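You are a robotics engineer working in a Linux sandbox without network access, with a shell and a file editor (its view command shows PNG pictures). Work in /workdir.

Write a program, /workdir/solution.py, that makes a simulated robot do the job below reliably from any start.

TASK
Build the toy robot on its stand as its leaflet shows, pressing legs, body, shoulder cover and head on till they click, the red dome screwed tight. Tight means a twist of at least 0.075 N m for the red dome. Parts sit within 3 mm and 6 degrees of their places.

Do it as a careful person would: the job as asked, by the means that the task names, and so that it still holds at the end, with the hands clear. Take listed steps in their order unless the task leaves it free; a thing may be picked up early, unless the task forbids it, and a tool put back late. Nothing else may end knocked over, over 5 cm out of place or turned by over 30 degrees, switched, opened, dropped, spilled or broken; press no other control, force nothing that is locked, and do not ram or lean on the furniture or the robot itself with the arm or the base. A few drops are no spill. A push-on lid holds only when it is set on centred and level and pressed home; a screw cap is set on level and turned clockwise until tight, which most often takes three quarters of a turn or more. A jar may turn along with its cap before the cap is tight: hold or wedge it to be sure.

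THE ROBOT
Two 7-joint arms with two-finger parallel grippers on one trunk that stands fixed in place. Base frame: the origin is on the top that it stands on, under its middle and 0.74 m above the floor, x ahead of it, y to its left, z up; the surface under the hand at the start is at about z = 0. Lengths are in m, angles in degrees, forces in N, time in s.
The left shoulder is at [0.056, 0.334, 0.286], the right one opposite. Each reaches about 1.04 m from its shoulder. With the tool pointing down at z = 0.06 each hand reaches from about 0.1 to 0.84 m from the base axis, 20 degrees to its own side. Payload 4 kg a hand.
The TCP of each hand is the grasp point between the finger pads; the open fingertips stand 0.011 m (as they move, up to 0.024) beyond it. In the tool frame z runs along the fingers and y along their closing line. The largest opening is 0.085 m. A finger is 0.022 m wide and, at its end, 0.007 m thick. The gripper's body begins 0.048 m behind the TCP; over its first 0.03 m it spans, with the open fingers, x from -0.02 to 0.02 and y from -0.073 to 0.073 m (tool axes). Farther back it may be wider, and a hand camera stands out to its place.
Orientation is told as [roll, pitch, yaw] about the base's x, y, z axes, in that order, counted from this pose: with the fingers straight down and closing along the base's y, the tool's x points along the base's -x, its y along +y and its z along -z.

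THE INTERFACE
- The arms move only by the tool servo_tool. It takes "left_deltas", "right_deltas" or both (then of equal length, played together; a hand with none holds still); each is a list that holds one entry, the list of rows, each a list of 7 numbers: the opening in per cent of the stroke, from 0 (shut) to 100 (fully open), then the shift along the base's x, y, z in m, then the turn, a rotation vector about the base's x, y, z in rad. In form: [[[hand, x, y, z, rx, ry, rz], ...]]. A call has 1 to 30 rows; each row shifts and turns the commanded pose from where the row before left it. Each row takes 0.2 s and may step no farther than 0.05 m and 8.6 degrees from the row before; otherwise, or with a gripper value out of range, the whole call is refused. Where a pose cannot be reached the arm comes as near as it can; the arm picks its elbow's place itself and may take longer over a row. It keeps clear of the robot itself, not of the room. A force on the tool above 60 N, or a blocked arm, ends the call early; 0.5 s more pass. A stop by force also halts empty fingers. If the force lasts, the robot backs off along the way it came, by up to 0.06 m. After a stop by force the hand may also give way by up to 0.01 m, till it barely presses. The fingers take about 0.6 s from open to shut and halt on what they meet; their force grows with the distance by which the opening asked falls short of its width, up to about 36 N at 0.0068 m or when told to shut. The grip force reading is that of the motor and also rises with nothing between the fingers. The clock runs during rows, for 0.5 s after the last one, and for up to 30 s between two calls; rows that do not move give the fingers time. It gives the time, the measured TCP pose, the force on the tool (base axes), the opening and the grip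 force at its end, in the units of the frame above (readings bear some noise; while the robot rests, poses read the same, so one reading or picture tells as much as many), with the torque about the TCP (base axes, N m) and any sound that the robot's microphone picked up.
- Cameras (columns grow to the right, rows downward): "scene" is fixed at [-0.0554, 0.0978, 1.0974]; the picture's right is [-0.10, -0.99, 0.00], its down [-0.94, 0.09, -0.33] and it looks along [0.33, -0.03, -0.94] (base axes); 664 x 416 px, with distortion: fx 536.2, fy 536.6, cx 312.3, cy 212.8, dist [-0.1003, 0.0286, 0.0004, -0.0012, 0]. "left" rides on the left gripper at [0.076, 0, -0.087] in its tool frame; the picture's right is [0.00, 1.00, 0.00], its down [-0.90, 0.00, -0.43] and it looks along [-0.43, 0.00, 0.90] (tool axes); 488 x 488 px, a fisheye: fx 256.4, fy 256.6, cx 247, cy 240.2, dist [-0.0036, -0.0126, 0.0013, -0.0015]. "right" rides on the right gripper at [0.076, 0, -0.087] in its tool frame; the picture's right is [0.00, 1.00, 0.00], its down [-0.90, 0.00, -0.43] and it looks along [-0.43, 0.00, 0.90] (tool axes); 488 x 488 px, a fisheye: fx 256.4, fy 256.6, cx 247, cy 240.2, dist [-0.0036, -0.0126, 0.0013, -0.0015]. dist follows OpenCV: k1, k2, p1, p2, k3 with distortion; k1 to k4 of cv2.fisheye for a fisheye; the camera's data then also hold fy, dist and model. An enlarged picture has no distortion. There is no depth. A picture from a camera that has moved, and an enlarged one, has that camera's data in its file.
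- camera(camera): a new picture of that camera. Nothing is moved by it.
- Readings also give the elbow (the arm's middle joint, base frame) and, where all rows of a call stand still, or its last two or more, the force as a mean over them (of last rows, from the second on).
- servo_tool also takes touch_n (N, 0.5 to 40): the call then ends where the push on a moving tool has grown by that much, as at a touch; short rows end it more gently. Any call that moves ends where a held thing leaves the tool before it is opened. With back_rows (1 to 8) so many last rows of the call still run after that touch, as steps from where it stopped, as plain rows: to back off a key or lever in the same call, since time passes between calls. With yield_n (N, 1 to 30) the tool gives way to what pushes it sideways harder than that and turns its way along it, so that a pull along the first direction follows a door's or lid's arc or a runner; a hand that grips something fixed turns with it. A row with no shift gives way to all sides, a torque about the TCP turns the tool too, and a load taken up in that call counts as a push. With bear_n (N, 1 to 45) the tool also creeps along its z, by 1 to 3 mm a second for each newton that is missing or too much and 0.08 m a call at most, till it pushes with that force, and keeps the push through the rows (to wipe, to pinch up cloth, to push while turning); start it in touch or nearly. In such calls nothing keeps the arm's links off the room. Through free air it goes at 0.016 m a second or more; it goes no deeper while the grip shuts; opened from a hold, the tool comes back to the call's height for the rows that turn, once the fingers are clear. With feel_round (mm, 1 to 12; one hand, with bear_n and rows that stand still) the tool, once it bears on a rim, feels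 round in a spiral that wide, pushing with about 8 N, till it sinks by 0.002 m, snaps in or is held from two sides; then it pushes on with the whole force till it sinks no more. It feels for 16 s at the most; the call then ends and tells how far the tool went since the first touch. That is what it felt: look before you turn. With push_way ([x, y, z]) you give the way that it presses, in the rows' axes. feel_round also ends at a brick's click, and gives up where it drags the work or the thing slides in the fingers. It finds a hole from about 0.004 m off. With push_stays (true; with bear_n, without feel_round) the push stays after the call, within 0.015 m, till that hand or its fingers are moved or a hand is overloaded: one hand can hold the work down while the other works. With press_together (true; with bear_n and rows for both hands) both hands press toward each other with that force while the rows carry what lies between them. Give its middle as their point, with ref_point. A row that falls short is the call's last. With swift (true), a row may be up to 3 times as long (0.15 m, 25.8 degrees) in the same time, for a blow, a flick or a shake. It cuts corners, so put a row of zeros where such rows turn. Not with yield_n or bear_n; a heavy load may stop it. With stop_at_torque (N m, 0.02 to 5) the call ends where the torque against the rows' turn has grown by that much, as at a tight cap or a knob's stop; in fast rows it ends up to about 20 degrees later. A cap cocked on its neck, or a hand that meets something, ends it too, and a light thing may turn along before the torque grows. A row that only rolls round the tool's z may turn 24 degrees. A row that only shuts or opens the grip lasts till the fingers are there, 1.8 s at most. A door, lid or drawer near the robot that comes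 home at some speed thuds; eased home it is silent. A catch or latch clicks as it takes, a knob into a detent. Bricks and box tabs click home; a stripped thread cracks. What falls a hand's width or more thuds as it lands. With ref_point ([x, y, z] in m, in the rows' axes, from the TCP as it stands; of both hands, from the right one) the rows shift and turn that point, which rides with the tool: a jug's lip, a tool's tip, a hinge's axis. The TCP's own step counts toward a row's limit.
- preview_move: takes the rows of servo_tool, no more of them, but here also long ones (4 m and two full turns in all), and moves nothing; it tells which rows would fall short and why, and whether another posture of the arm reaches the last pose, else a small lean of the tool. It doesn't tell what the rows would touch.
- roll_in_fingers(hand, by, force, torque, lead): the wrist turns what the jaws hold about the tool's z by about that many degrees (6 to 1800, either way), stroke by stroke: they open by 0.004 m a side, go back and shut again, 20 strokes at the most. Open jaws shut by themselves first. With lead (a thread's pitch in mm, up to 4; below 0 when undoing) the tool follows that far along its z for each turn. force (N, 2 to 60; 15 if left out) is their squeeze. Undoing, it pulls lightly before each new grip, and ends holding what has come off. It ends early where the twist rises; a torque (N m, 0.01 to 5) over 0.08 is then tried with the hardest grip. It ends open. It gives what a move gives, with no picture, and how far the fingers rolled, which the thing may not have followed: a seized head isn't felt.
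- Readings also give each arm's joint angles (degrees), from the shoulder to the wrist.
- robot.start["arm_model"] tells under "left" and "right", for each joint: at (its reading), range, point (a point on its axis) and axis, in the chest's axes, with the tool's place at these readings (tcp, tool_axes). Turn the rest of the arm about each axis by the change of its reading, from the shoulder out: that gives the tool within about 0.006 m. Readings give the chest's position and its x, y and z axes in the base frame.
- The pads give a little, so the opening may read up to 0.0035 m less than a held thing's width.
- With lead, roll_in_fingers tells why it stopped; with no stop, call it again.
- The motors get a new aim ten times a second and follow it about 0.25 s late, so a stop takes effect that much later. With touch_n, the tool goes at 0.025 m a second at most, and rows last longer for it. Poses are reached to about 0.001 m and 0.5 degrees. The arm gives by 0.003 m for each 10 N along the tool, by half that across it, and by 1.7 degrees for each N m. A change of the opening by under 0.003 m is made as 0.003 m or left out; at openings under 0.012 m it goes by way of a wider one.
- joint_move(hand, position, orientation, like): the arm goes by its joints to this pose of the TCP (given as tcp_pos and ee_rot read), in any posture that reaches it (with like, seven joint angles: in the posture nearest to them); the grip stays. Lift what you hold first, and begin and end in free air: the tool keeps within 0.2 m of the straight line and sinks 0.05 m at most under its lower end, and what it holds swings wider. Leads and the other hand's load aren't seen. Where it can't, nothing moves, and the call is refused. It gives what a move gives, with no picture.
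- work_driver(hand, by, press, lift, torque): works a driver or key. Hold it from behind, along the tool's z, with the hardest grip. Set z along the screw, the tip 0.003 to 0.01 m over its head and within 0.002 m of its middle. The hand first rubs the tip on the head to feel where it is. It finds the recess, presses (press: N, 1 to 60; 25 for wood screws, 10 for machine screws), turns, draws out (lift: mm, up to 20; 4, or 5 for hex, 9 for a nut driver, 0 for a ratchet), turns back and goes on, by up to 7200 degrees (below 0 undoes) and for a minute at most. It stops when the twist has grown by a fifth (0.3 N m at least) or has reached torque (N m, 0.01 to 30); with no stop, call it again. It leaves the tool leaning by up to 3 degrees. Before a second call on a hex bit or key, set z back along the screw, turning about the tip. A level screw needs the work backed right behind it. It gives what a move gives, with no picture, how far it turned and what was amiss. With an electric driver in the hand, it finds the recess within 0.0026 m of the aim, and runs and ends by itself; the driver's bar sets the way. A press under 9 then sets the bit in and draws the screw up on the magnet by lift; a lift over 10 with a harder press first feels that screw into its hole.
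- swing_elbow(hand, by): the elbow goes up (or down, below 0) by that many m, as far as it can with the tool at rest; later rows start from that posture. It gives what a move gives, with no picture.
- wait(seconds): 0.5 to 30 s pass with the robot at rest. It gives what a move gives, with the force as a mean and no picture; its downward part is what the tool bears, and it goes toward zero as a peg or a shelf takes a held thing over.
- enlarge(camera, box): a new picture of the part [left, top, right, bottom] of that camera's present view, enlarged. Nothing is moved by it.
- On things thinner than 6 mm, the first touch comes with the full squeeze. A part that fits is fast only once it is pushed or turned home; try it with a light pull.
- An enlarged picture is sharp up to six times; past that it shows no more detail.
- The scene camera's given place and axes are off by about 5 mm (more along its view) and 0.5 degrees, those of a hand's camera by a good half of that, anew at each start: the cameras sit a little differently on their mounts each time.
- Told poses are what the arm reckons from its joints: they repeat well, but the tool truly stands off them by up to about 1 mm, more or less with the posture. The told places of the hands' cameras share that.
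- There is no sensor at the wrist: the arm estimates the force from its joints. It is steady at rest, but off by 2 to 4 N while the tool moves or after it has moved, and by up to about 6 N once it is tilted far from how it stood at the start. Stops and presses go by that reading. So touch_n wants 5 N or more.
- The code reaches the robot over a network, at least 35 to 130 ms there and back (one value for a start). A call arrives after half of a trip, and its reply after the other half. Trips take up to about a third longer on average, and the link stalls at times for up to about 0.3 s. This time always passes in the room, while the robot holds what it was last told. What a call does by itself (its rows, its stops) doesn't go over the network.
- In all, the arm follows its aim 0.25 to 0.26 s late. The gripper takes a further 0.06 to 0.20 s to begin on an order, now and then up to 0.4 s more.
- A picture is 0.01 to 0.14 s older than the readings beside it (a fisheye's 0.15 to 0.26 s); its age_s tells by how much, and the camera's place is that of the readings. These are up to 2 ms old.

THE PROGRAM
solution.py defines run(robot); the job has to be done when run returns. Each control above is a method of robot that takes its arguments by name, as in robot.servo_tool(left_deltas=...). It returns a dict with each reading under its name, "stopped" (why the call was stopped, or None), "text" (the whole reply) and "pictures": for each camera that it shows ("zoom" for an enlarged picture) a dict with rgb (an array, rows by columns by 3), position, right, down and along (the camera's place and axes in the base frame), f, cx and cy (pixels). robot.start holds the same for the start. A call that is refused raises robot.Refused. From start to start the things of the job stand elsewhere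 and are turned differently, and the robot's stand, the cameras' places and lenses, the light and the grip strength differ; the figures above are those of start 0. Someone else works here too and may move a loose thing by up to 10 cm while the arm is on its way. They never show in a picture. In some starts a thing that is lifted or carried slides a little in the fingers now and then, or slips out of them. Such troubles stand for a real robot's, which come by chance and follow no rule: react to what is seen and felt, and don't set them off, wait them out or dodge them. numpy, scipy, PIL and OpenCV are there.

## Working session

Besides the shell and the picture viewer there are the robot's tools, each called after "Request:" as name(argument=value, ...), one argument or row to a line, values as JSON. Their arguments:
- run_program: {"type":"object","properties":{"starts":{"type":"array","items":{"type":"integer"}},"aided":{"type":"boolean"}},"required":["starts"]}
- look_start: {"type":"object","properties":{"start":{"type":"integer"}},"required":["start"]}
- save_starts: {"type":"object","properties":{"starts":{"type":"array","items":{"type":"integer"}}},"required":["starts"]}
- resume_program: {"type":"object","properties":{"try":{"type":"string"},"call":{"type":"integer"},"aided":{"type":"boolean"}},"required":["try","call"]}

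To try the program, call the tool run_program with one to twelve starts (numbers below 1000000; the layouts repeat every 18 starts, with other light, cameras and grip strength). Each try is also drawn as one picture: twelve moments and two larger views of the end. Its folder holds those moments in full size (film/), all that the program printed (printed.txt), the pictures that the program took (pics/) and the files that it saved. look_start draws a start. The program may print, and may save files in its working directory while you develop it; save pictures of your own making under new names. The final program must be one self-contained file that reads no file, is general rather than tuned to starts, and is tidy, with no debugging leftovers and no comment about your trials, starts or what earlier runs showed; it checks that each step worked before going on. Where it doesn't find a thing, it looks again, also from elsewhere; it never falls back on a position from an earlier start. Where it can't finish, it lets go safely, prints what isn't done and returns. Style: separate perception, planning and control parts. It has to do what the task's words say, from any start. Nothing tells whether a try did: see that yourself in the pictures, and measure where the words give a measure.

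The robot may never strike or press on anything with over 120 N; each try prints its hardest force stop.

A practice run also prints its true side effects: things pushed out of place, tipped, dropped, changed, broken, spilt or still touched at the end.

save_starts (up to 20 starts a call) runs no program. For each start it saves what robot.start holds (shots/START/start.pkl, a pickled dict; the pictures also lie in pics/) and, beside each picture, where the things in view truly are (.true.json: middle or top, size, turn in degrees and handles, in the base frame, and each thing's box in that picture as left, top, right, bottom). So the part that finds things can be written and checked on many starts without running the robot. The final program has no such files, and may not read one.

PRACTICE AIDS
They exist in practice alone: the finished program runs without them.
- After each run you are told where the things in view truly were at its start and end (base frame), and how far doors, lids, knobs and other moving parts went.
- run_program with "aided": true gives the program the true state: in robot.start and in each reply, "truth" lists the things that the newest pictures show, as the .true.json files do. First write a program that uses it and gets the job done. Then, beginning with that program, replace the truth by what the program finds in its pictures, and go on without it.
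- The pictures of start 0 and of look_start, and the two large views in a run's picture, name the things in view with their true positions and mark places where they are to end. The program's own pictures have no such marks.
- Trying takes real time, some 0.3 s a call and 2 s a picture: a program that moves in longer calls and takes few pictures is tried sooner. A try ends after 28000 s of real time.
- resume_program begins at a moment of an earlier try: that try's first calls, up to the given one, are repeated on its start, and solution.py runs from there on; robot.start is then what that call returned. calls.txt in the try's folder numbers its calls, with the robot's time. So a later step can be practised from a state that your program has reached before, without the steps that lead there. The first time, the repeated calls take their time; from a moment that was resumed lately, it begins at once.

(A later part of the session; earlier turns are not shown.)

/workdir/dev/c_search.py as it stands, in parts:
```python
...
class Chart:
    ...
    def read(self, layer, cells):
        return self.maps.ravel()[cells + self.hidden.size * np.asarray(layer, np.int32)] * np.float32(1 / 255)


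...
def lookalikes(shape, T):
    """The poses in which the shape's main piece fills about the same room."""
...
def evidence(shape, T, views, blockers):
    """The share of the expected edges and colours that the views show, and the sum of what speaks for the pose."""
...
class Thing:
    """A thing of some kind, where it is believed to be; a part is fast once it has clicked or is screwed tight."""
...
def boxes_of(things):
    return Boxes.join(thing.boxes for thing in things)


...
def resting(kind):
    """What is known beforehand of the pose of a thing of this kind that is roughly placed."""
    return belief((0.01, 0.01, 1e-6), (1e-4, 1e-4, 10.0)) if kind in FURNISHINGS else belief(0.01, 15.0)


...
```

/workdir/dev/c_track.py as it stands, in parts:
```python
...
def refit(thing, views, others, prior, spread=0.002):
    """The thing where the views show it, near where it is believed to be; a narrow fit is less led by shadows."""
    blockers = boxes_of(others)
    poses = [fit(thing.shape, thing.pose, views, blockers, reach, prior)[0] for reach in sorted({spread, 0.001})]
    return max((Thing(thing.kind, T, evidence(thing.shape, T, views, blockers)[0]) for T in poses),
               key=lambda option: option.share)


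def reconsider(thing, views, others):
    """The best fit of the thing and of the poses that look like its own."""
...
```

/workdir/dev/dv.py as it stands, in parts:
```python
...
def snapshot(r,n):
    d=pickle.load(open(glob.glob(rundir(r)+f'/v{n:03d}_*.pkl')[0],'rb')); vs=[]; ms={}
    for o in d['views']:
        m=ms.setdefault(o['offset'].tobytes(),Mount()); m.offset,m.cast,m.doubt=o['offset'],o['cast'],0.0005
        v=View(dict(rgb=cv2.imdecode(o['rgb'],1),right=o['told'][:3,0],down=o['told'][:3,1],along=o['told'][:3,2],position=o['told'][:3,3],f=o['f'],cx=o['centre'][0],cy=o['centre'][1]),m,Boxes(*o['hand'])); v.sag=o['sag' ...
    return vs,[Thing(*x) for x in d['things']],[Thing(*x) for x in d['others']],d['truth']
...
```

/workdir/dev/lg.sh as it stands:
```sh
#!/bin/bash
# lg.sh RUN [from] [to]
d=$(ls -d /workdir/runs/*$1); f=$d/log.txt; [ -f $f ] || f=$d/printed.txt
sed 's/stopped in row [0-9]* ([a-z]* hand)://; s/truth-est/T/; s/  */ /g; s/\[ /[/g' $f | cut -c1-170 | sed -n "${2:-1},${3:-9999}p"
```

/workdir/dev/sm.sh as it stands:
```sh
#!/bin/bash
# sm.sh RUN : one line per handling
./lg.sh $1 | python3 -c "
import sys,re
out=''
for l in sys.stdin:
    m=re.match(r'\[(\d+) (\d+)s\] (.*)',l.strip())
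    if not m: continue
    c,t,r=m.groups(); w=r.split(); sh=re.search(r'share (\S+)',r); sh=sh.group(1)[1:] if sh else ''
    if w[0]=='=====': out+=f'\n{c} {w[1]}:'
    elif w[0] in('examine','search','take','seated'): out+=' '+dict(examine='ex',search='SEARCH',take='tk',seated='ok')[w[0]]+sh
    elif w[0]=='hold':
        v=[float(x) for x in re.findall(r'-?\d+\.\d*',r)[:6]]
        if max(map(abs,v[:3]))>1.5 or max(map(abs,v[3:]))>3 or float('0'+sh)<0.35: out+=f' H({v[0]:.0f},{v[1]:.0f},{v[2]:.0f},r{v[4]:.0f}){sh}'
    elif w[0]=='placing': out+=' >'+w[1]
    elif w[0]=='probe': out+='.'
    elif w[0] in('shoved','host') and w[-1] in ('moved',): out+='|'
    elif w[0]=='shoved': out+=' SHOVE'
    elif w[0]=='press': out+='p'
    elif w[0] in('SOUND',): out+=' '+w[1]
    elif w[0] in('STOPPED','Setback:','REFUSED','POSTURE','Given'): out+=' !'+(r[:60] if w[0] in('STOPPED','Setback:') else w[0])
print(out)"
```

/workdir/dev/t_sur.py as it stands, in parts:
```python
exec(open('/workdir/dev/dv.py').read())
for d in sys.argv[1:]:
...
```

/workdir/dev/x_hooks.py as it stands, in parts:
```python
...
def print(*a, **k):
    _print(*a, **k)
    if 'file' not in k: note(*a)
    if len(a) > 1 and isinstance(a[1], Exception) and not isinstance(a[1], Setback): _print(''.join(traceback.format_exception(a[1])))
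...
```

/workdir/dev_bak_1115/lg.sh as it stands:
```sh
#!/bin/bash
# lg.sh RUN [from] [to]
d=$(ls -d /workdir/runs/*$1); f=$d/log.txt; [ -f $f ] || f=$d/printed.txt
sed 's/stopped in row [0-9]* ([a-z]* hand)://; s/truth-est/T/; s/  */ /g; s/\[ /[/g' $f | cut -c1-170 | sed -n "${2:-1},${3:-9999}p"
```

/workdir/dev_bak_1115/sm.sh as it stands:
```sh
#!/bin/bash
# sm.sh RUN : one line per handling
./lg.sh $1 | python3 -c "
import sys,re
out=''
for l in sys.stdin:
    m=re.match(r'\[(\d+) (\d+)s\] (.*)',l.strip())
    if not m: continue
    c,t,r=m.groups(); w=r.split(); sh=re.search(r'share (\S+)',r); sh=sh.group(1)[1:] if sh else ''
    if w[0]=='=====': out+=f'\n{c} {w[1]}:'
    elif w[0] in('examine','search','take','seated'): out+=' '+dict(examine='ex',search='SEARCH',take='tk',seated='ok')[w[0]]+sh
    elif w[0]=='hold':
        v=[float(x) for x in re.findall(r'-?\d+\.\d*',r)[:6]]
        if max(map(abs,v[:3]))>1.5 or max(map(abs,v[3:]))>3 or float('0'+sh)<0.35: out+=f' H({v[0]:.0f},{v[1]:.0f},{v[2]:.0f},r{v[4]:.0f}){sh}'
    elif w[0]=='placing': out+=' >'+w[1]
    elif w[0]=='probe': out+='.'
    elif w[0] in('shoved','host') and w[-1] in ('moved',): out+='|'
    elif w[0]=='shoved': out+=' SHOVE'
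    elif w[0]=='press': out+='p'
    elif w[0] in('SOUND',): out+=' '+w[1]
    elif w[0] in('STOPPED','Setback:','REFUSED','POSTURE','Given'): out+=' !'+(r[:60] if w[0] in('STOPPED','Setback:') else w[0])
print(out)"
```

View /workdir/pics/m.png

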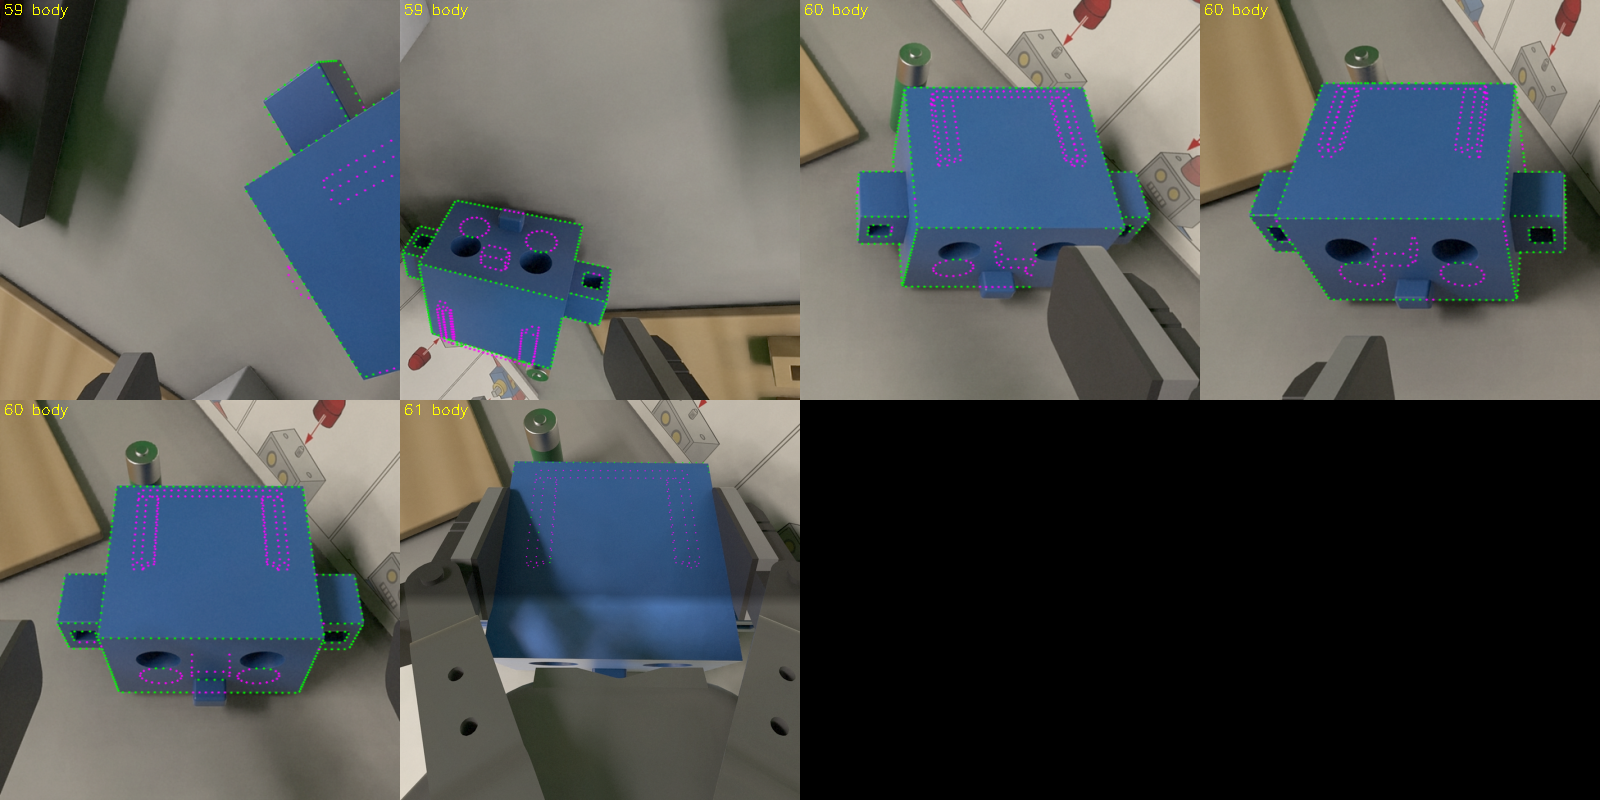

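```bash
cd /workdir/dev; cat c_fit.py; cat b_models.py
```

```text
# ======================================================================================================================
# Perception: pictures, and the fitting of shapes to their edges
# ======================================================================================================================

class Mount:
    """Where a hand camera truly sits, in the frame of its told place, and the colour cast of its pictures."""

    def __init__(self):
        self.offset, self.doubt, self.cast = np.eye(4), 0.004, np.ones(3, np.float32)


class View:
    """An enlarged picture of a hand camera with the hand that hides a part of it."""

    def __init__(self, picture, mount, hand):
        self.rgb, self.mount, self.hand = np.ascontiguousarray(picture['rgb']), mount, hand
        axes = np.array([picture['right'], picture['down'], picture['along']]).T
        self.told = pose(Rotation.from_matrix(axes).as_matrix(), picture['position'])
        self.f, self.centre = picture['f'], np.array([picture['cx'], picture['cy']])
        self.size = np.array(self.rgb.shape[1::-1])
        self.sag, self.cache = np.eye(4), {}

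    @property
    def camera(self):
        return self.told @ self.mount.offset @ self.sag

    @property
    def eye(self):
        return self.camera[:3, 3]

    def project(self, points):
        """The pixels and depths of points."""
        camera = self.camera
        local = (points - camera[:3, 3]) @ camera[:3, :3]
        depth = np.maximum(local[..., 2], 1e-4)
        return self.centre + self.f * local[..., :2] / depth[..., None], depth

    def contains(self, pixels, border=2):
        return ((pixels > border) & (pixels < self.size - 1 - border)).all(-1)

    def behind(self, boxes):
        """The same view, in which these boxes hide things as the hand does."""
        view = copy.copy(self)
        view.hand = Boxes.join([self.hand, boxes])
        return view

    def blocked(self, points, blockers):
        """Which points the hand or other boxes hide."""
        return Boxes.join([self.hand, blockers.grown(-0.6 * MM)]).hide(points, self.eye)

    def tones(self, pixels, shrink):
        """The tones at pixels (n, m, 2), read from the picture made smaller by this factor."""
        if shrink not in self.cache:
            rgb = cv2.resize(self.rgb, None, fx=1 / shrink, fy=1 / shrink, interpolation=cv2.INTER_AREA)
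            self.cache[shrink] = np.int16(4096 * tones_of(rgb, 0.9 - 0.1 * shrink))
        pixels = np.ascontiguousarray((pixels + 0.5) / shrink - 0.5, np.float32)
        return cv2.remap(self.cache[shrink], pixels, None, cv2.INTER_LINEAR, None, cv2.BORDER_REPLICATE) / 4096

    def chart(self):
        return Chart(self)


def tones_of(rgb, blur):
    """Lightness and two colour differences on a scale that favours neither light nor shade."""
    level = np.log(cv2.GaussianBlur(rgb.astype(np.float32), (0, 0), blur) + 30)
    return cv2.transform(level, np.float32([[0.35, 0.45, 0.2], [0.7, -0.7, 0], [0.3, 0.3, -0.6]]))


def colour_cast(views):
    """The tint of the table top, which fills most of the views."""
    pixels = np.concatenate([view.rgb[::8, ::8].reshape(-1, 3) for view in views]).astype(np.float32) + 1
    tints = pixels / pixels.mean(1, keepdims=True)
    return np.median(tints[(np.abs(tints - 1).max(1) < 0.2) & (pixels.mean(1) > 90)], 0)


def stitch(pictures, corner, side):
    """Joins pictures that were taken from one place into one of a square window of the image plane."""
    f = np.mean([picture['f'] for picture in pictures])
    size, centre = (int(f * side),) * 2, -f * corner
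    total, count = np.zeros(size + (3,), np.float32), np.full(size + (1,), 1e-6, np.float32)
    for picture in pictures:
        scale = f / picture['f']
        warp = np.c_[scale * np.eye(2), centre - scale * np.array([picture['cx'], picture['cy']])]
        depth = cv2.distanceTransform(np.pad(np.ones(picture['rgb'].shape[:2], np.uint8), 1), cv2.DIST_L1, 3)
        weight = cv2.warpAffine(depth[1:-1, 1:-1], warp, size)[..., None]
        total += weight * cv2.warpAffine(picture['rgb'], warp, size, flags=cv2.INTER_CUBIC,
                                         borderMode=cv2.BORDER_REPLICATE)
        count += weight
    return dict(pictures[-1], rgb=(total / count + 0.5).astype(np.uint8), f=f, cx=centre[0], cy=centre[1])


class Outline:
    """The edge points of a shape that a view shows when the shape has the pose T."""

    def __init__(self, shape, T, view, blockers):
        e = shape.edges
        index, local, out = shape.silhouette(carry(inverse(T), [view.eye])[0])
        points = carry(T, local)
        pixels, depth = view.project(points)
        ahead = view.project(points + 1e-4 * e['tangent'][index] @ T[:3, :3].T)[0] - pixels
        length = np.linalg.norm(ahead, axis=1) * depth / view.f / 1e-4
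        shown = view.contains(pixels) & (length > 0.25)
        if shown.any():
            shown[shown] = ~view.blocked(points[shown], blockers)
        self.view, self.index = view, index[shown]
        self.local, self.points = local[shown], points[shown]
        self.pixels, self.depth = pixels[shown], depth[shown]
        self.normals = unit(ahead[shown]) @ np.array([[0, 1], [-1, 0]])
        self.outward = np.sign((out[shown] @ T[:3, :3].T * self.pulls()).sum(1))
        self.vague = np.where(self.outward, 0.0, 0.6 * e['radius'][self.index])
        self.colours = e['colour'][self.index]
        self.weight = np.minimum(length[shown], 1)

    def __len__(self):
        return len(self.index)

    def steps(self, reach):
        """The strength of steps in tone across each edge point, out to so many pixels, and where they lie."""
        shrink = 1 if reach < 9 else 2
        offsets = 0.8 * shrink * np.arange(-int(reach / shrink / 0.8) - 2, int(reach / shrink / 0.8) + 3)
        across = self.pixels[:, None] + offsets[:, None] * self.normals[:, None]
        along = 1.44 * shrink * self.normals[:, None, ::-1] * (1, -1)
        before, level, after = (self.view.tones(across + k * along, shrink) for k in (-1, 0, 1))
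        level = (before + level + after) / 3
        strength = np.linalg.norm(level[:, 2:] - level[:, :-2], axis=2)
        return np.maximum(strength - 0.5 * np.linalg.norm(after - before, axis=2)[:, 1:-1], 0), offsets[1:-1]

    def match(self, spread):
        """For each edge point the distance to the likeliest edge within about the spread (m), and its quality."""
        scale = self.view.f / np.median(self.depth)
        sigma = np.maximum(np.hypot(spread, self.vague) * scale, 0.9)[:, None]
        strength, offsets = self.steps(min(2.5 * sigma.max(), 45))
        left, middle, right = strength[:, :-2], strength[:, 1:-1], strength[:, 2:]
        peak = (middle > left) & (middle >= right)
        places = offsets[1:-1] + (offsets[1] - offsets[0]) * np.where(
            peak, 0.5 * (right - left) / np.maximum(2 * middle - left - right, 1e-9), 0)
        quality = np.maximum(middle - 0.012, 0)
        quality = peak * quality / (quality + 0.04) * np.exp(-0.5 * (places / sigma) ** 2)
        if spread > 0.0008:
            quality *= 0.3 + 0.7 * self.coloured(places - (0.0015 * scale * self.outward)[:, None])
        rows, best = np.arange(len(self)), quality.argmax(1)
        return places[rows, best] * self.depth / self.view.f, quality[rows, best]

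    def coloured(self, offsets):
        """How well the picture has the edge's own colour so many pixels across it; this tells it from a shadow's."""
        view, pixels = self.view, self.pixels[:, None] + offsets[..., None] * self.normals[:, None]
        return view.chart.read(BEARINGS + self.colours[:, None], view.chart.cells((pixels - view.centre) / view.f))

    def pulls(self):
        """How far each edge point moves across its edge (m at its depth) for a shift of it in the base frame."""
        lean = (self.normals * (self.pixels - self.view.centre)).sum(1) / self.view.f
        return np.c_[self.normals, -lean] @ self.view.camera[:3, :3].T

    def equations(self, spread, centre):
        """Weighted rows for a shift and a turn about the centre, with what they should add up to."""
        miss, quality = self.match(spread)
        noise = np.sqrt((0.35 * spread) ** 2 + (0.5 * self.depth / self.view.f) ** 2 + self.vague ** 2 + 1e-4 ** 2)
        weight = np.sqrt(0.3 * quality * self.weight) / noise
        pulls = self.pulls()
        return np.c_[pulls, np.cross(self.points - centre, pulls)] * weight[:, None], miss * weight, weight


def nudged(T, step, centre):
    R = rot(step[3:])
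    return pose(R, centre + step[:3] - R @ centre) @ T


def step_between(T, goal, centre):
    """The shift and the turn about the centre that take the pose T to the goal."""
    move = goal @ inverse(T)
    return np.r_[carry(move, [centre])[0] - centre, rotvec(move[:3, :3])]


def belief(shift, degrees, axes=None):
    """The information of a pose known to so many metres and degrees along the axes."""
    axes = np.eye(3) if axes is None else axes
    information = np.zeros((6, 6))
    information[:3, :3] = axes / np.square(np.ones(3) * shift) @ axes.T
    information[3:, 3:] = axes / np.square(np.radians(np.ones(3) * degrees)) @ axes.T
    return information


def fit(shape, T, views, blockers, spread=0.003, prior=None):
    """Draws the pose T onto the edges in the views; gives the pose and the information that they hold on it."""
    start, prior = T, belief(0.01, 15.0) if prior is None else prior
    information = np.zeros((6, 6))
    for spread in np.geomspace(spread, 0.00035, 6 + int(spread / 0.0008)):
        centre = carry(T, [shape.middle])[0]
        information, pull = np.zeros((6, 6)), prior @ step_between(T, start, centre)
        for outline in (Outline(shape, T, view, blockers) for view in views):
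            if len(outline) > 3:
                rows, misses, _ = outline.equations(spread, centre)
                information += rows.T @ rows
                pull += rows.T @ misses
        T = nudged(T, np.linalg.solve(information + prior, pull), centre)
    return T, information


def holder(x, y, size, top, hole=None, circular=False):
    """A wooden holder on a board, with the hole in its top."""
    pieces = [block(around(x, size[0]), around(y, size[1]), (9, top), WOOD, 0.3)]
    return pieces + ([mark(EZ, around(x, hole[0]), around(y, hole[1]), (top, top), circular=circular)] if hole else [])


SIDES = (-1, 1)
SHAPES = {
    'stand': Shape(block(150, 110, (0, 18), DARK), *[mark(EZ, around(s * 25, 33.2), 57.2, (18, 18)) for s in SIDES],
                   mark(-EY, 80, (-55, -55), (3, 15), YELLOW), step=3.0),
    'foot': Shape(block(32, 56, (0, 9), RED, 0.8), block(32, (-8, 26), (9, 24), RED),
                  block(30, (-26, -9), (6, 15), RED, 2.5), mark(EZ, 13.2, around(8, 13.2), (24, 24))),
    'leg': Shape(block(21, 21, (11, 51), GREY, 1.5), block(12, 12, (0, 11), GREY, 1.0), post(10, (51, 62), GREY, 0.8),
                 *[block(22, 22, around(z, 2), DARK, 0.3) for z in (26, 31, 36)], turns=4),
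    'hip': Shape(block(78, 34, (0, 18), RED, 0.8), block(30, 16, (18, 28), RED, 0.8),
                 *[mark(-EZ, around(s * 25, 11), 11, (0, 0), circular=True) for s in SIDES], turns=2),
    'body': Shape(block(70, 50, (0, 62), BLUE, 0.3), block(12, (-17.6, -10.4), (62, 70), BLUE, 0.8),
                  *[block((s * 35, s * 53), 22, (30, 50), BLUE) for s in SIDES],
                  *[block((s * 22.5, s * 25.5), (-31, -25), (10, 38), BLUE, 0.3) for s in SIDES],
                  *[block((s * 18.5, s * 22.5), (-31, -29), (10, 38), BLUE, 0.3) for s in SIDES],
                  block(51, (-31, -25), (7, 10), BLUE, 0.3),
                  *[mark(EZ, around(s * 45.2, 8.8), 9.2, (50, 50)) for s in SIDES],
                  *[mark(EZ, around(s * 17.5, 15), around(7, 15), (62, 62), circular=True) for s in SIDES],
                  mark(-EZ, 31, 17, (0, 0)), step=2.5),
    'battery': Shape(post(14, (0, 36), GREEN), post(14, (36, 48.5), ANY), post(5.5, (48.5, 50), ANY), step=1.5,
                     turns=0),
    'panel': Shape(block(44, (-3, 0), (0, 50), YELLOW, 0.8), block(28, (-18, -3), (29, 49), DARK, 1.0),
                   *[mark(-EY, around(x, 8.2), (-3, -3), around(17, 8.2), ANY, True) for x in (-10.6, 0, 10.6)],
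                   mark(-EY, 17.6, (-18, -18), around(38.7, 17.6), ANY, True)),
    'cover': Shape(block(70, 50, (0, 20), BLUE, 0.3), block(14, 14, (20, 42), GREY, 0.8),
                   mark(-EY, 40, (-25, -25), (5, 15), YELLOW), step=2.5),
    'arm': Shape(block(16, 16, (18, 72), GREY, 1.5), block((-10, 24), 20, (72, 90), RED, 2.5),
                 block(around(17, 8), 8, (58, 72), RED, 0.8), block(12, 24, (13.5, 18), RED, 1.0),
                 *[block(12, (s * 7.5, s * 12), (0, 13.5), RED, 1.0) for s in SIDES],
                 *[block(17, 17, around(z, 1.6), DARK, 0.3) for z in (41, 46)]),
    'collar': Shape(post(36, (0, 10), YELLOW, 0.2), mark(EZ, 21, 21, (10, 10), circular=True),
                    mark(-EZ, 21, 21, (0, 0), circular=True), turns=0, reversible=True),
    'head': Shape(block(56, 42, (0, 40), GREY, 0.8), post(5, (40, 48.5), ANY, 0.8),
                  *[mark(EZ, around(s * 21.7, 6), 6, (40, 40), circular=True) for s in SIDES],
                  *[mark(-EY, around(s * 12, 12), (-21, -21), around(24.7, 12), YELLOW, True) for s in SIDES],
                  mark(-EY, 28, (-21, -21), (6.3, 13.4)), step=2.5),
    'dome': Shape(post(22, (0, 12.5), RED, 0.5), post(20.6, (2, 24.4), RED, 10.0), step=1.5, turns=0),
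    'antenna': Shape(post(8, (12, 42), YELLOW), post(5, (0, 12), YELLOW), post(12, (42, 52), YELLOW, 3.5), step=1.5,
                     turns=0),
    'board': Shape(block(230, 260, (0, 9), WOOD, 0.3), step=4.0, turns=2),
    'slot board': Shape(block(230, 260, (0, 9), WOOD, 0.3), *holder(-75, 70, (18, 60), 26.5, (3.8, 45.4)),
                        *[p for y in (-100, -40) for p in holder(10, y, (28, 28), 23, (13.2, 13.2))],
                        *[p for y in (55, 105) for p in holder(-5, y, (26, 26), 26, (15.2, 15.2), True)], step=4.0),
    'post board': Shape(block(230, 260, (0, 9), WOOD, 0.3), *holder(85, 70, (18, 18), 23), *holder(50, 0, (18, 18), 23),
                        *[p for x in (0, 80) for p in holder(x, -81.4, (21.6, 16), 89.4, (9, 9))], step=4.0),
    'leaflet': Shape(block(418, (0, 4), (0, 296), GREY, 0.3),
                     *[mark(-EY, around(x, 79), (0, 0), (6.3, 92)) for x in range(-160, 161, 80)], step=8.0),
}
# Things that stand level on the table: their pose when unturned, their usual turn and how far that may be off.
FURNISHINGS = {'board': (pose(), 0, 10), 'leaflet': (pose(turn(EX, -30.0), (0, 0, 0.007)), -90, 8),
               **dict.fromkeys(('post board', 'slot board', 'stand', 'toy'), (pose(), 0, 180))}
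COUNTS = {'body': 1, 'cover': 1, 'hip': 1, 'foot': 2, 'panel': 1, 'collar': 1, 'antenna': 2, 'head': 1, 'arm': 2,
          'dome': 1, 'battery': 2, 'leg': 2}


class Joint(NamedTuple):
    """Where parts of a kind sit on their host, how deep they enter it, how far they may slide home by themselves,
    which way they keep aside from the host on their way down, and which later part keeps them from coming off."""
    host: str
    places: list
    entry: float
    drop: float = 0.0
    clicks: bool = False
    screws: bool = False
    peg: tuple = (0.0, 0.0, 0.0)
    aside: tuple = (0.0, 0.0, 0.0)
    keeper: str = None

    @property
    def mouth(self):
        return self.peg + self.entry * EZ

    @property
    def fastens(self):
        return self.clicks or self.screws


def at(x, y, z, degrees=0.0):
    return pose(turn(EZ, degrees), MM * np.array([x, y, z]))


ARM_PEG = dict(peg=(17 * MM, 0.0, 58 * MM), aside=(-17 * MM, 0.0, 0.0))
LEAFLET = {
    'foot': Joint('stand', [at(s * 25, 0, 12) for s in SIDES], 6 * MM, keeper='leg'),
    'leg': Joint('foot', [at(0, 8, 13)], 11 * MM, clicks=True),
    'hip': Joint('leg', [at(0, 0, 51)], 11 * MM, keeper='body'),
    'body': Joint('hip', [at(0, 0, 18)], 10 * MM, clicks=True),
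    'battery': Joint('body', [at(s * 17.5, 7, 26) for s in SIDES], 36 * MM, 7 * MM, keeper='cover'),
    'panel': Joint('body', [at(0, -25.5, 10)], 28 * MM, 20 * MM, aside=(0.0, -12 * MM, 0.0), keeper='cover'),
    'cover': Joint('body', [at(0, 0, 62)], 8 * MM, clicks=True),
    'arm': Joint('body', [at(-62.2, 0, -22), at(62.2, 0, -22, 180.0)], 14 * MM, **ARM_PEG),
    'collar': Joint('cover', [at(0, 0, 20)], 22 * MM, 14 * MM, keeper='head'),
    'head': Joint('cover', [at(0, 0, 30)], 12 * MM, clicks=True),
    'dome': Joint('head', [at(0, 0, 40)], 8.5 * MM, screws=True),
    'antenna': Joint('head', [at(s * 21.7, 0, 28) for s in SIDES], 12 * MM),
}
HOLDERS = {
    'arm': Joint('post board', [at(x, -81.4 - s * 17, 17.4, s * 90.0) for x in (0, 80) for s in SIDES], 14 * MM,
                 **ARM_PEG),
    'panel': Joint('slot board', [at(-75 + s * 1.5, 70, 10, -s * 90.0) for s in SIDES], 16.5 * MM, 8 * MM),
}
SOCKETS = {'battery': {'slot board': [at(-5, 55, 9), at(-5, 105, 9)]},
           'antenna': {'post board': [at(85, 70, 11), at(50, 0, 11)]}}
```

```bash
cd /workdir/dev; cat > t_234.py <<'EOF'
exec(open('/workdir/dev/dv.py').read().split("if __na"+"me__")[0])
import time
rnd=np.random.default_rng(0)
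def tr(t,truth):
    c=[x for x in truth if t.kind.replace('toy','stand') in x['name']]
    if not c: return ''
    x=min(c,key=lambda x:np.linalg.norm(t.middle-x['centre'])); return np.round((np.array(x['centre'])-t.middle)*1000,1)
for n in (59,60):
    vs,ts,os_,truth=snapshot('045_start234',n); t=ts[0]
    t0=time.time(); r=reconsider(t,vs,os_); print(n,round(r.share,2),tr(r,truth),time.time()-t0)
    for T in lookalikes(t.shape,t.pose):
        f=refit(Thing(t.kind,T),vs,os_,resting(t.kind),0.003); print('   ',round(f.share,2),np.round(evidence(f.shape,f.pose,vs,boxes_of(os_))[1],3),tr(f,truth))
EOF
python3 t_234.py; ./sm.sh 045_start231 | head -14; ./lg.sh 045_start231 | grep -n "toy\|stand" | head -30; python3 dv.py 045_start233 180,181 5 320
```

```text
59 0.72 [ 0.6 -0.   0.5] 0.8141963481903076
    0.47 0.082 [-3.  -7.1  0.5]
    0.29 -0.064 [-3.1 -7.1 -5.5]
    0.72 0.369 [ 0.6 -0.   0.5]
    0.46 0.18 [ 0.6  0.1 -5.3]
    0.15 -0.256 [ 6.3 -1.7 -8. ]
    0.14 -0.249 [-0.3 -0.1 -6.9]
    0.38 0.019 [ 5.  -9.3  2.5]
    0.42 0.05 [-2.1 -5.6  2.6]
60 0.71 [-0.2  1.5 -0.5] 1.378103494644165
    0.45 0.156 [-3.8 -5.6 -0.5]
    0.29 -0.131 [-3.8 -5.6 -6.5]
    0.71 0.802 [-0.2  1.5 -0.5]
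    0.41 0.337 [-0.2  1.5 -6.5]
    0.12 -0.556 [ 2.5  0.2 -9.6]
    0.11 -0.608 [-4.1  1.9 -7.8]
    0.2 -0.241 [ 2.9 -0.4 -1.8]
    0.19 -0.268 [-4.9  3.2 -1.2]

129 foot: ex.36
147 foot: ex.71 tk.72 >stand............ >table !Setback: the foot does not go in
388 foot: ex.37
402 foot: ex.69 tk.69 >stand............ >table !Setback: the foot does not go in
643 foot: ex.37
657 foot: ex.69 tk.73 >stand H(2,0,1,r-0).81........ H(1,1,-2,r-1).87.... >table !Setback: the foot does not go in
899 foot: ex.48
914 foot: ex.70 tk.67 >stand...p ok.68
1003 foot: ex.66 tk.73 >stand. ok.68
1060 leg: ex.75 tk.72 >foot. snapp ok.72
1122 leg: ex.64 tk.70 >foot. snapp ok.72
1188 hip: ex.73 tk.73 >leg. ok.73
1245 body: ex.72 tk.76 >hip. snapp ok.75
4:[147 232s] examine toy 3 2 [-41.88 33.31 0. ] [-0. 0. 7.] share 0.36
10:[176 278s] placing stand [209.09 580.12 12. ] drop 0 tilt 0
13:[186 287s] host stand 8 2 [0.03 -0.3 0.71] [0.05 0.13 0.22] share 0.33 T [-16.29 -4.27 -0.71] tilt 0 yaw 18.0
16:[189 290s] host stand 10 3 [0.03 -0.11 -0.01] [0.27 0.12 0.02] share 0.36 T [-16.32 -4.16 -0.71] tilt 0 yaw 18.0
35:[252 341s] host stand 16 2 [-0.03 0.15 0. ] [-0.4 0.03 -0.06] share 0.32 T [-16.29 -4.31 -0.71] tilt 0 yaw 18.0
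38:[255 344s] host stand 18 3 [-0.07 -0.18 -0.47] [-0.47 -0.1 -0.08] share 0.35 T [-16.22 -4.13 -0.24] tilt 0 yaw 18.0
57:[318 394s] host stand 24 2 [-0.17 -0.06 0.4 ] [0.3 0.07 0.09] share 0.32 T [-16.04 -4.06 -0.65] tilt 0 yaw 18.0
60:[321 398s] host stand 26 3 [0.06 -0.02 -0.09] [-0.13 0. -0.06] share 0.35 T [-16.1 -4.05 -0.56] tilt 0 yaw 18.0
87:[402 477s] examine toy 34 2 [0.6 0.28 -0. ] [0. -0. -0.06] share 0.37
93:[431 521s] placing stand [209.57 579.98 12.41] drop 0 tilt 15
96:[441 530s] host stand 39 2 [-0.27 0.36 0.04] [0.17 -0.03 0.04] share 0.36 T [-16.44 -4.69 -0.6 ] tilt 0 yaw 18.0
99:[444 533s] host stand 41 3 [0. -0.07 0.02] [0.19 -0.04 0.04] share 0.34 T [-16.44 -4.63 -0.62] tilt 0 yaw 18.0
118:[507 584s] host stand 47 2 [-0.19 -0.03 -0.15] [-0.36 -0.15 0.07] share 0.37 T [-16.25 -4.59 -0.47] tilt 0 yaw 18.0
121:[510 587s] host stand 49 3 [0.09 -0.18 0.13] [0.56 0.08 0.07] share 0.36 T [-16.34 -4.42 -0.6 ] tilt 0 yaw 18.0
140:[573 637s] host stand 55 2 [-0.1 -0.01 -0.09] [-0.46 -0.1 -0.03] share 0.36 T [-16.24 -4.41 -0.51] tilt 0 yaw 18.0
143:[576 640s] host stand 57 3 [0.06 -0.08 0.1 ] [0.34 -0.02 0.11] share 0.34 T [-16.31 -4.33 -0.6 ] tilt 0 yaw 18.0
170:[657 716s] examine toy 65 2 [0.41 -0.07 0. ] [-0. 0. -0.18] share 0.37
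176:[686 774s] placing stand [209.52 579.89 12.62] drop 0 tilt 15
179:[696 783s] host stand 70 2 [-0.24 0.3 1.92] [1.1 0.68 0.03] share 0.33 T [-16.48 -4.57 -2.52] tilt 0 yaw 18.0
182:[699 786s] host stand 72 3 [-0.58 -0.31 -1.34] [-1.88 -0.24 -0.05] share 0.35 T [-15.9 -4.25 -1.18] tilt 0 yaw 18.0
201:[762 837s] host stand 78 2 [-0.22 0.37 0.16] [-0.35 -0.66 0.16] share 0.34 T [-15.68 -4.62 -1.34] tilt 0 yaw 18.0
204:[765 840s] host stand 80 3 [-0.01 -0.08 -0.21] [-0.29 0.36 -0.09] share 0.35 T [-15.67 -4.54 -1.13] tilt 0 yaw 18.0
223:[828 891s] host stand 86 2 [0.39 -0.08 0.37] [0.23 -0.36 0.08] share 0.33 T [-16.06 -4.47 -1.5 ] tilt 0 yaw 18.0
226:[831 894s] host stand 88 3 [-0.01 0.05 -0.02] [-0.17 -0.08 0.02] share 0.36 T [-16.05 -4.52 -1.48] tilt 0 yaw 18.0
253:[914 988s] examine toy 96 2 [-15.29 -5.06 0. ] [0. 0. -0.05] share 0.48
259:[945 1046s] placing stand [145.91 559.99 13.53] drop 0 tilt 30
262:[955 1054s] host stand 101 2 [-0.21 -0.02 -1.14] [1.48 0.44 0.1 ] share 0.64 T [-0.55 0.57 -0.34] tilt 0 yaw 18.0
265:[958 1057s] host stand 103 3 [0.15 -0.05 -0.12] [-0.02 0.03 0.01] share 0.64 T [-0.69 0.62 -0.22] tilt 0 yaw 18.0
284:[1031 1144s] placing stand [193.5 575.08 12.18] drop 0 tilt 30
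287:[1041 1152s] host stand 111 2 [-0.47 0.08 0.16] [-0.01 -0.15 -0.08] share 0.68 T [-0.22 0.54 -0.38] tilt 0 yaw 18.0
```

View /workdir/pics/m.png

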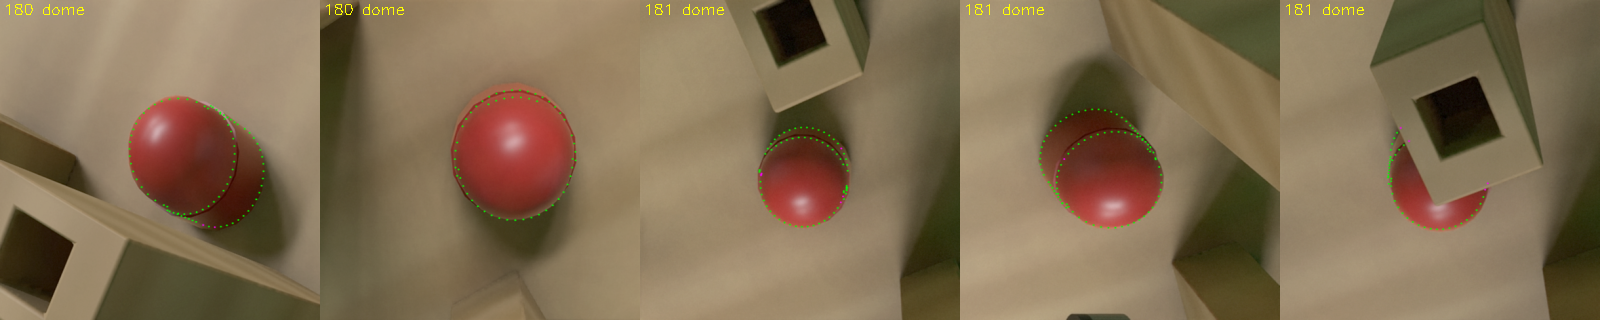

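```bash
cd /workdir/dev; for k in toy "post board" "slot board" body cover head foot hip panel arm leg collar dome antenna battery; do echo -n "$k: "; grep -h "examine $k " /workdir/runs/04[0-5]*/log.txt /workdir/runs/03[6-9]*/log.txt 2>/dev/null | grep -o "share [0-9.]*" | cut -c7- | python3 -c "
import sys,numpy as np
v=np.array([float(x) for x in sys.stdin]); v=v[v>0.2]; print(len(v), np.round(np.percentile(v,[0,2,5,10,25,50,90]),2) if len(v) else '')"; done; grep -H "examine toy" /workdir/runs/04[0-5]*/log.txt | sed 's/.*runs.//; s/.log.txt//; s/  */ /g' | awk '{print}' | cut -c1-120 | awk '$NF<0.45'
```

```text
toy: 101 [0.21 0.35 0.36 0.38 0.41 0.44 0.54]
post board: 1 [0.45 0.45 0.45 0.45 0.45 0.45 0.45]
slot board: 0 
body: 69 [0.46 0.57 0.59 0.62 0.65 0.67 0.74]
cover: 55 [0.58 0.61 0.64 0.65 0.68 0.71 0.73]
head: 48 [0.26 0.53 0.57 0.59 0.63 0.66 0.71]
foot: 94 [0.5  0.59 0.64 0.66 0.68 0.7  0.78]
hip: 43 [0.64 0.65 0.65 0.67 0.7  0.72 0.74]
panel: 71 [0.23 0.35 0.55 0.63 0.68 0.72 0.78]
arm: 263 [0.53 0.58 0.6  0.62 0.64 0.66 0.69]
leg: 116 [0.33 0.53 0.56 0.62 0.65 0.68 0.73]
collar: 40 [0.51 0.53 0.55 0.56 0.63 0.68 0.76]
dome: 62 [0.49 0.53 0.54 0.55 0.57 0.59 0.63]
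antenna: 90 [0.39 0.42 0.43 0.48 0.55 0.61 0.66]
battery: 100 [0.29 0.31 0.56 0.62 0.65 0.68 0.72]
040_start201:[1405 1911s] examine toy 158 2 [ 1.44 -0.29 0. ] [ 0. 0. -0.33] share 0.44
040_start201:[1598 2236s] examine toy 180 2 [0.24 0.04 0. ] [0. 0. 0.12] share 0.42
040_start201:[1691 2394s] examine toy 194 2 [-0.37 0.16 -0. ] [-0. 0. 0.09] share 0.42
041_start204:[1005 1554s] examine toy 111 2 [ 0.62 0.45 -0. ] [ 0. -0. 0.23] share 0.39
042_start210:[1627 2555s] examine toy 187 2 [-0.9 0.36 -0. ] [ 0. -0. 0.33] share 0.39
042_start211:[1847 2908s] examine toy 213 2 [ 0.09 -0.47 0. ] [-0. -0. 0.31] share 0.40
042_start213:[1554 2264s] examine toy 177 2 [-0.39 -0.41 -0. ] [-0. 0. 0.13] share 0.44
042_start214:[1662 2468s] examine toy 193 2 [ 0.57 0.11 -0. ] [-0. 0. 0.06] share 0.44
042_start214:[2202 3404s] examine toy 257 2 [-0.94 -0.44 -0. ] [-0. -0. 0.43] share 0.39
042_start215:[1672 2581s] examine toy 193 2 [-0.29 0.19 -0. ] [ 0. -0. -0.13] share 0.41
042_start216:[1718 2670s] examine toy 198 2 [-0.78 -0.66 -0. ] [-0. -0. -0.32] share 0.44
044_start221:[1791 2612s] examine toy 205 2 [ 0.4 -0.45 -0. ] [-0. 0. 0.22] share 0.42
045_start228:[1799 2639s] examine toy 207 2 [ 0.41 -0.54 -0. ] [-0. -0. -0.05] share 0.40
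045_start229:[1654 2545s] examine toy 192 2 [ 0.53 -0.95 0. ] [-0. -0. 0.39] share 0.39
045_start230:[1636 2493s] examine toy 184 2 [ 0.69 -1.28 -0. ] [-0. -0. 0.25] share 0.36
045_start231:[147 232s] examine toy 3 2 [-41.88 33.31 0. ] [-0. 0. 7.] share 0.36
045_start231:[402 477s] examine toy 34 2 [ 0.6 0.28 -0. ] [ 0. -0. -0.06] share 0.37
045_start231:[657 716s] examine toy 65 2 [ 0.41 -0.07 0. ] [-0. 0. -0.18] share 0.37
045_start231:[2246 3008s] examine toy 261 2 [0.28 0.13 0. ] [-0. -0. 0.17] share 0.40
045_start232:[1711 2791s] examine toy 202 2 [ 0.26 0.35 -0. ] [0. 0. 0.35] share 0.43
045_start233:[1234 1868s] examine toy 138 2 [ 0.11 0.25 -0. ] [-0. -0. 0.46] share 0.43
045_start234:[1671 2089s] examine toy 189 2 [ 0.14 0.92 -0. ] [ 0. -0. -0.21] share 0.44
045_start234:[2686 3173s] examine toy 313 2 [ 0.16 -0.94 -0. ] [-0. 0. 0.07] share 0.44
045_start235:[1592 2526s] examine toy 185 2 [ 0.1 0.08 -0. ] [-0. -0. 0.95] share 0.43
045_start236:[1551 2387s] examine toy 178 2 [-0. 0.37 -0. ] [0. 0. 0.21] share 0.42
```

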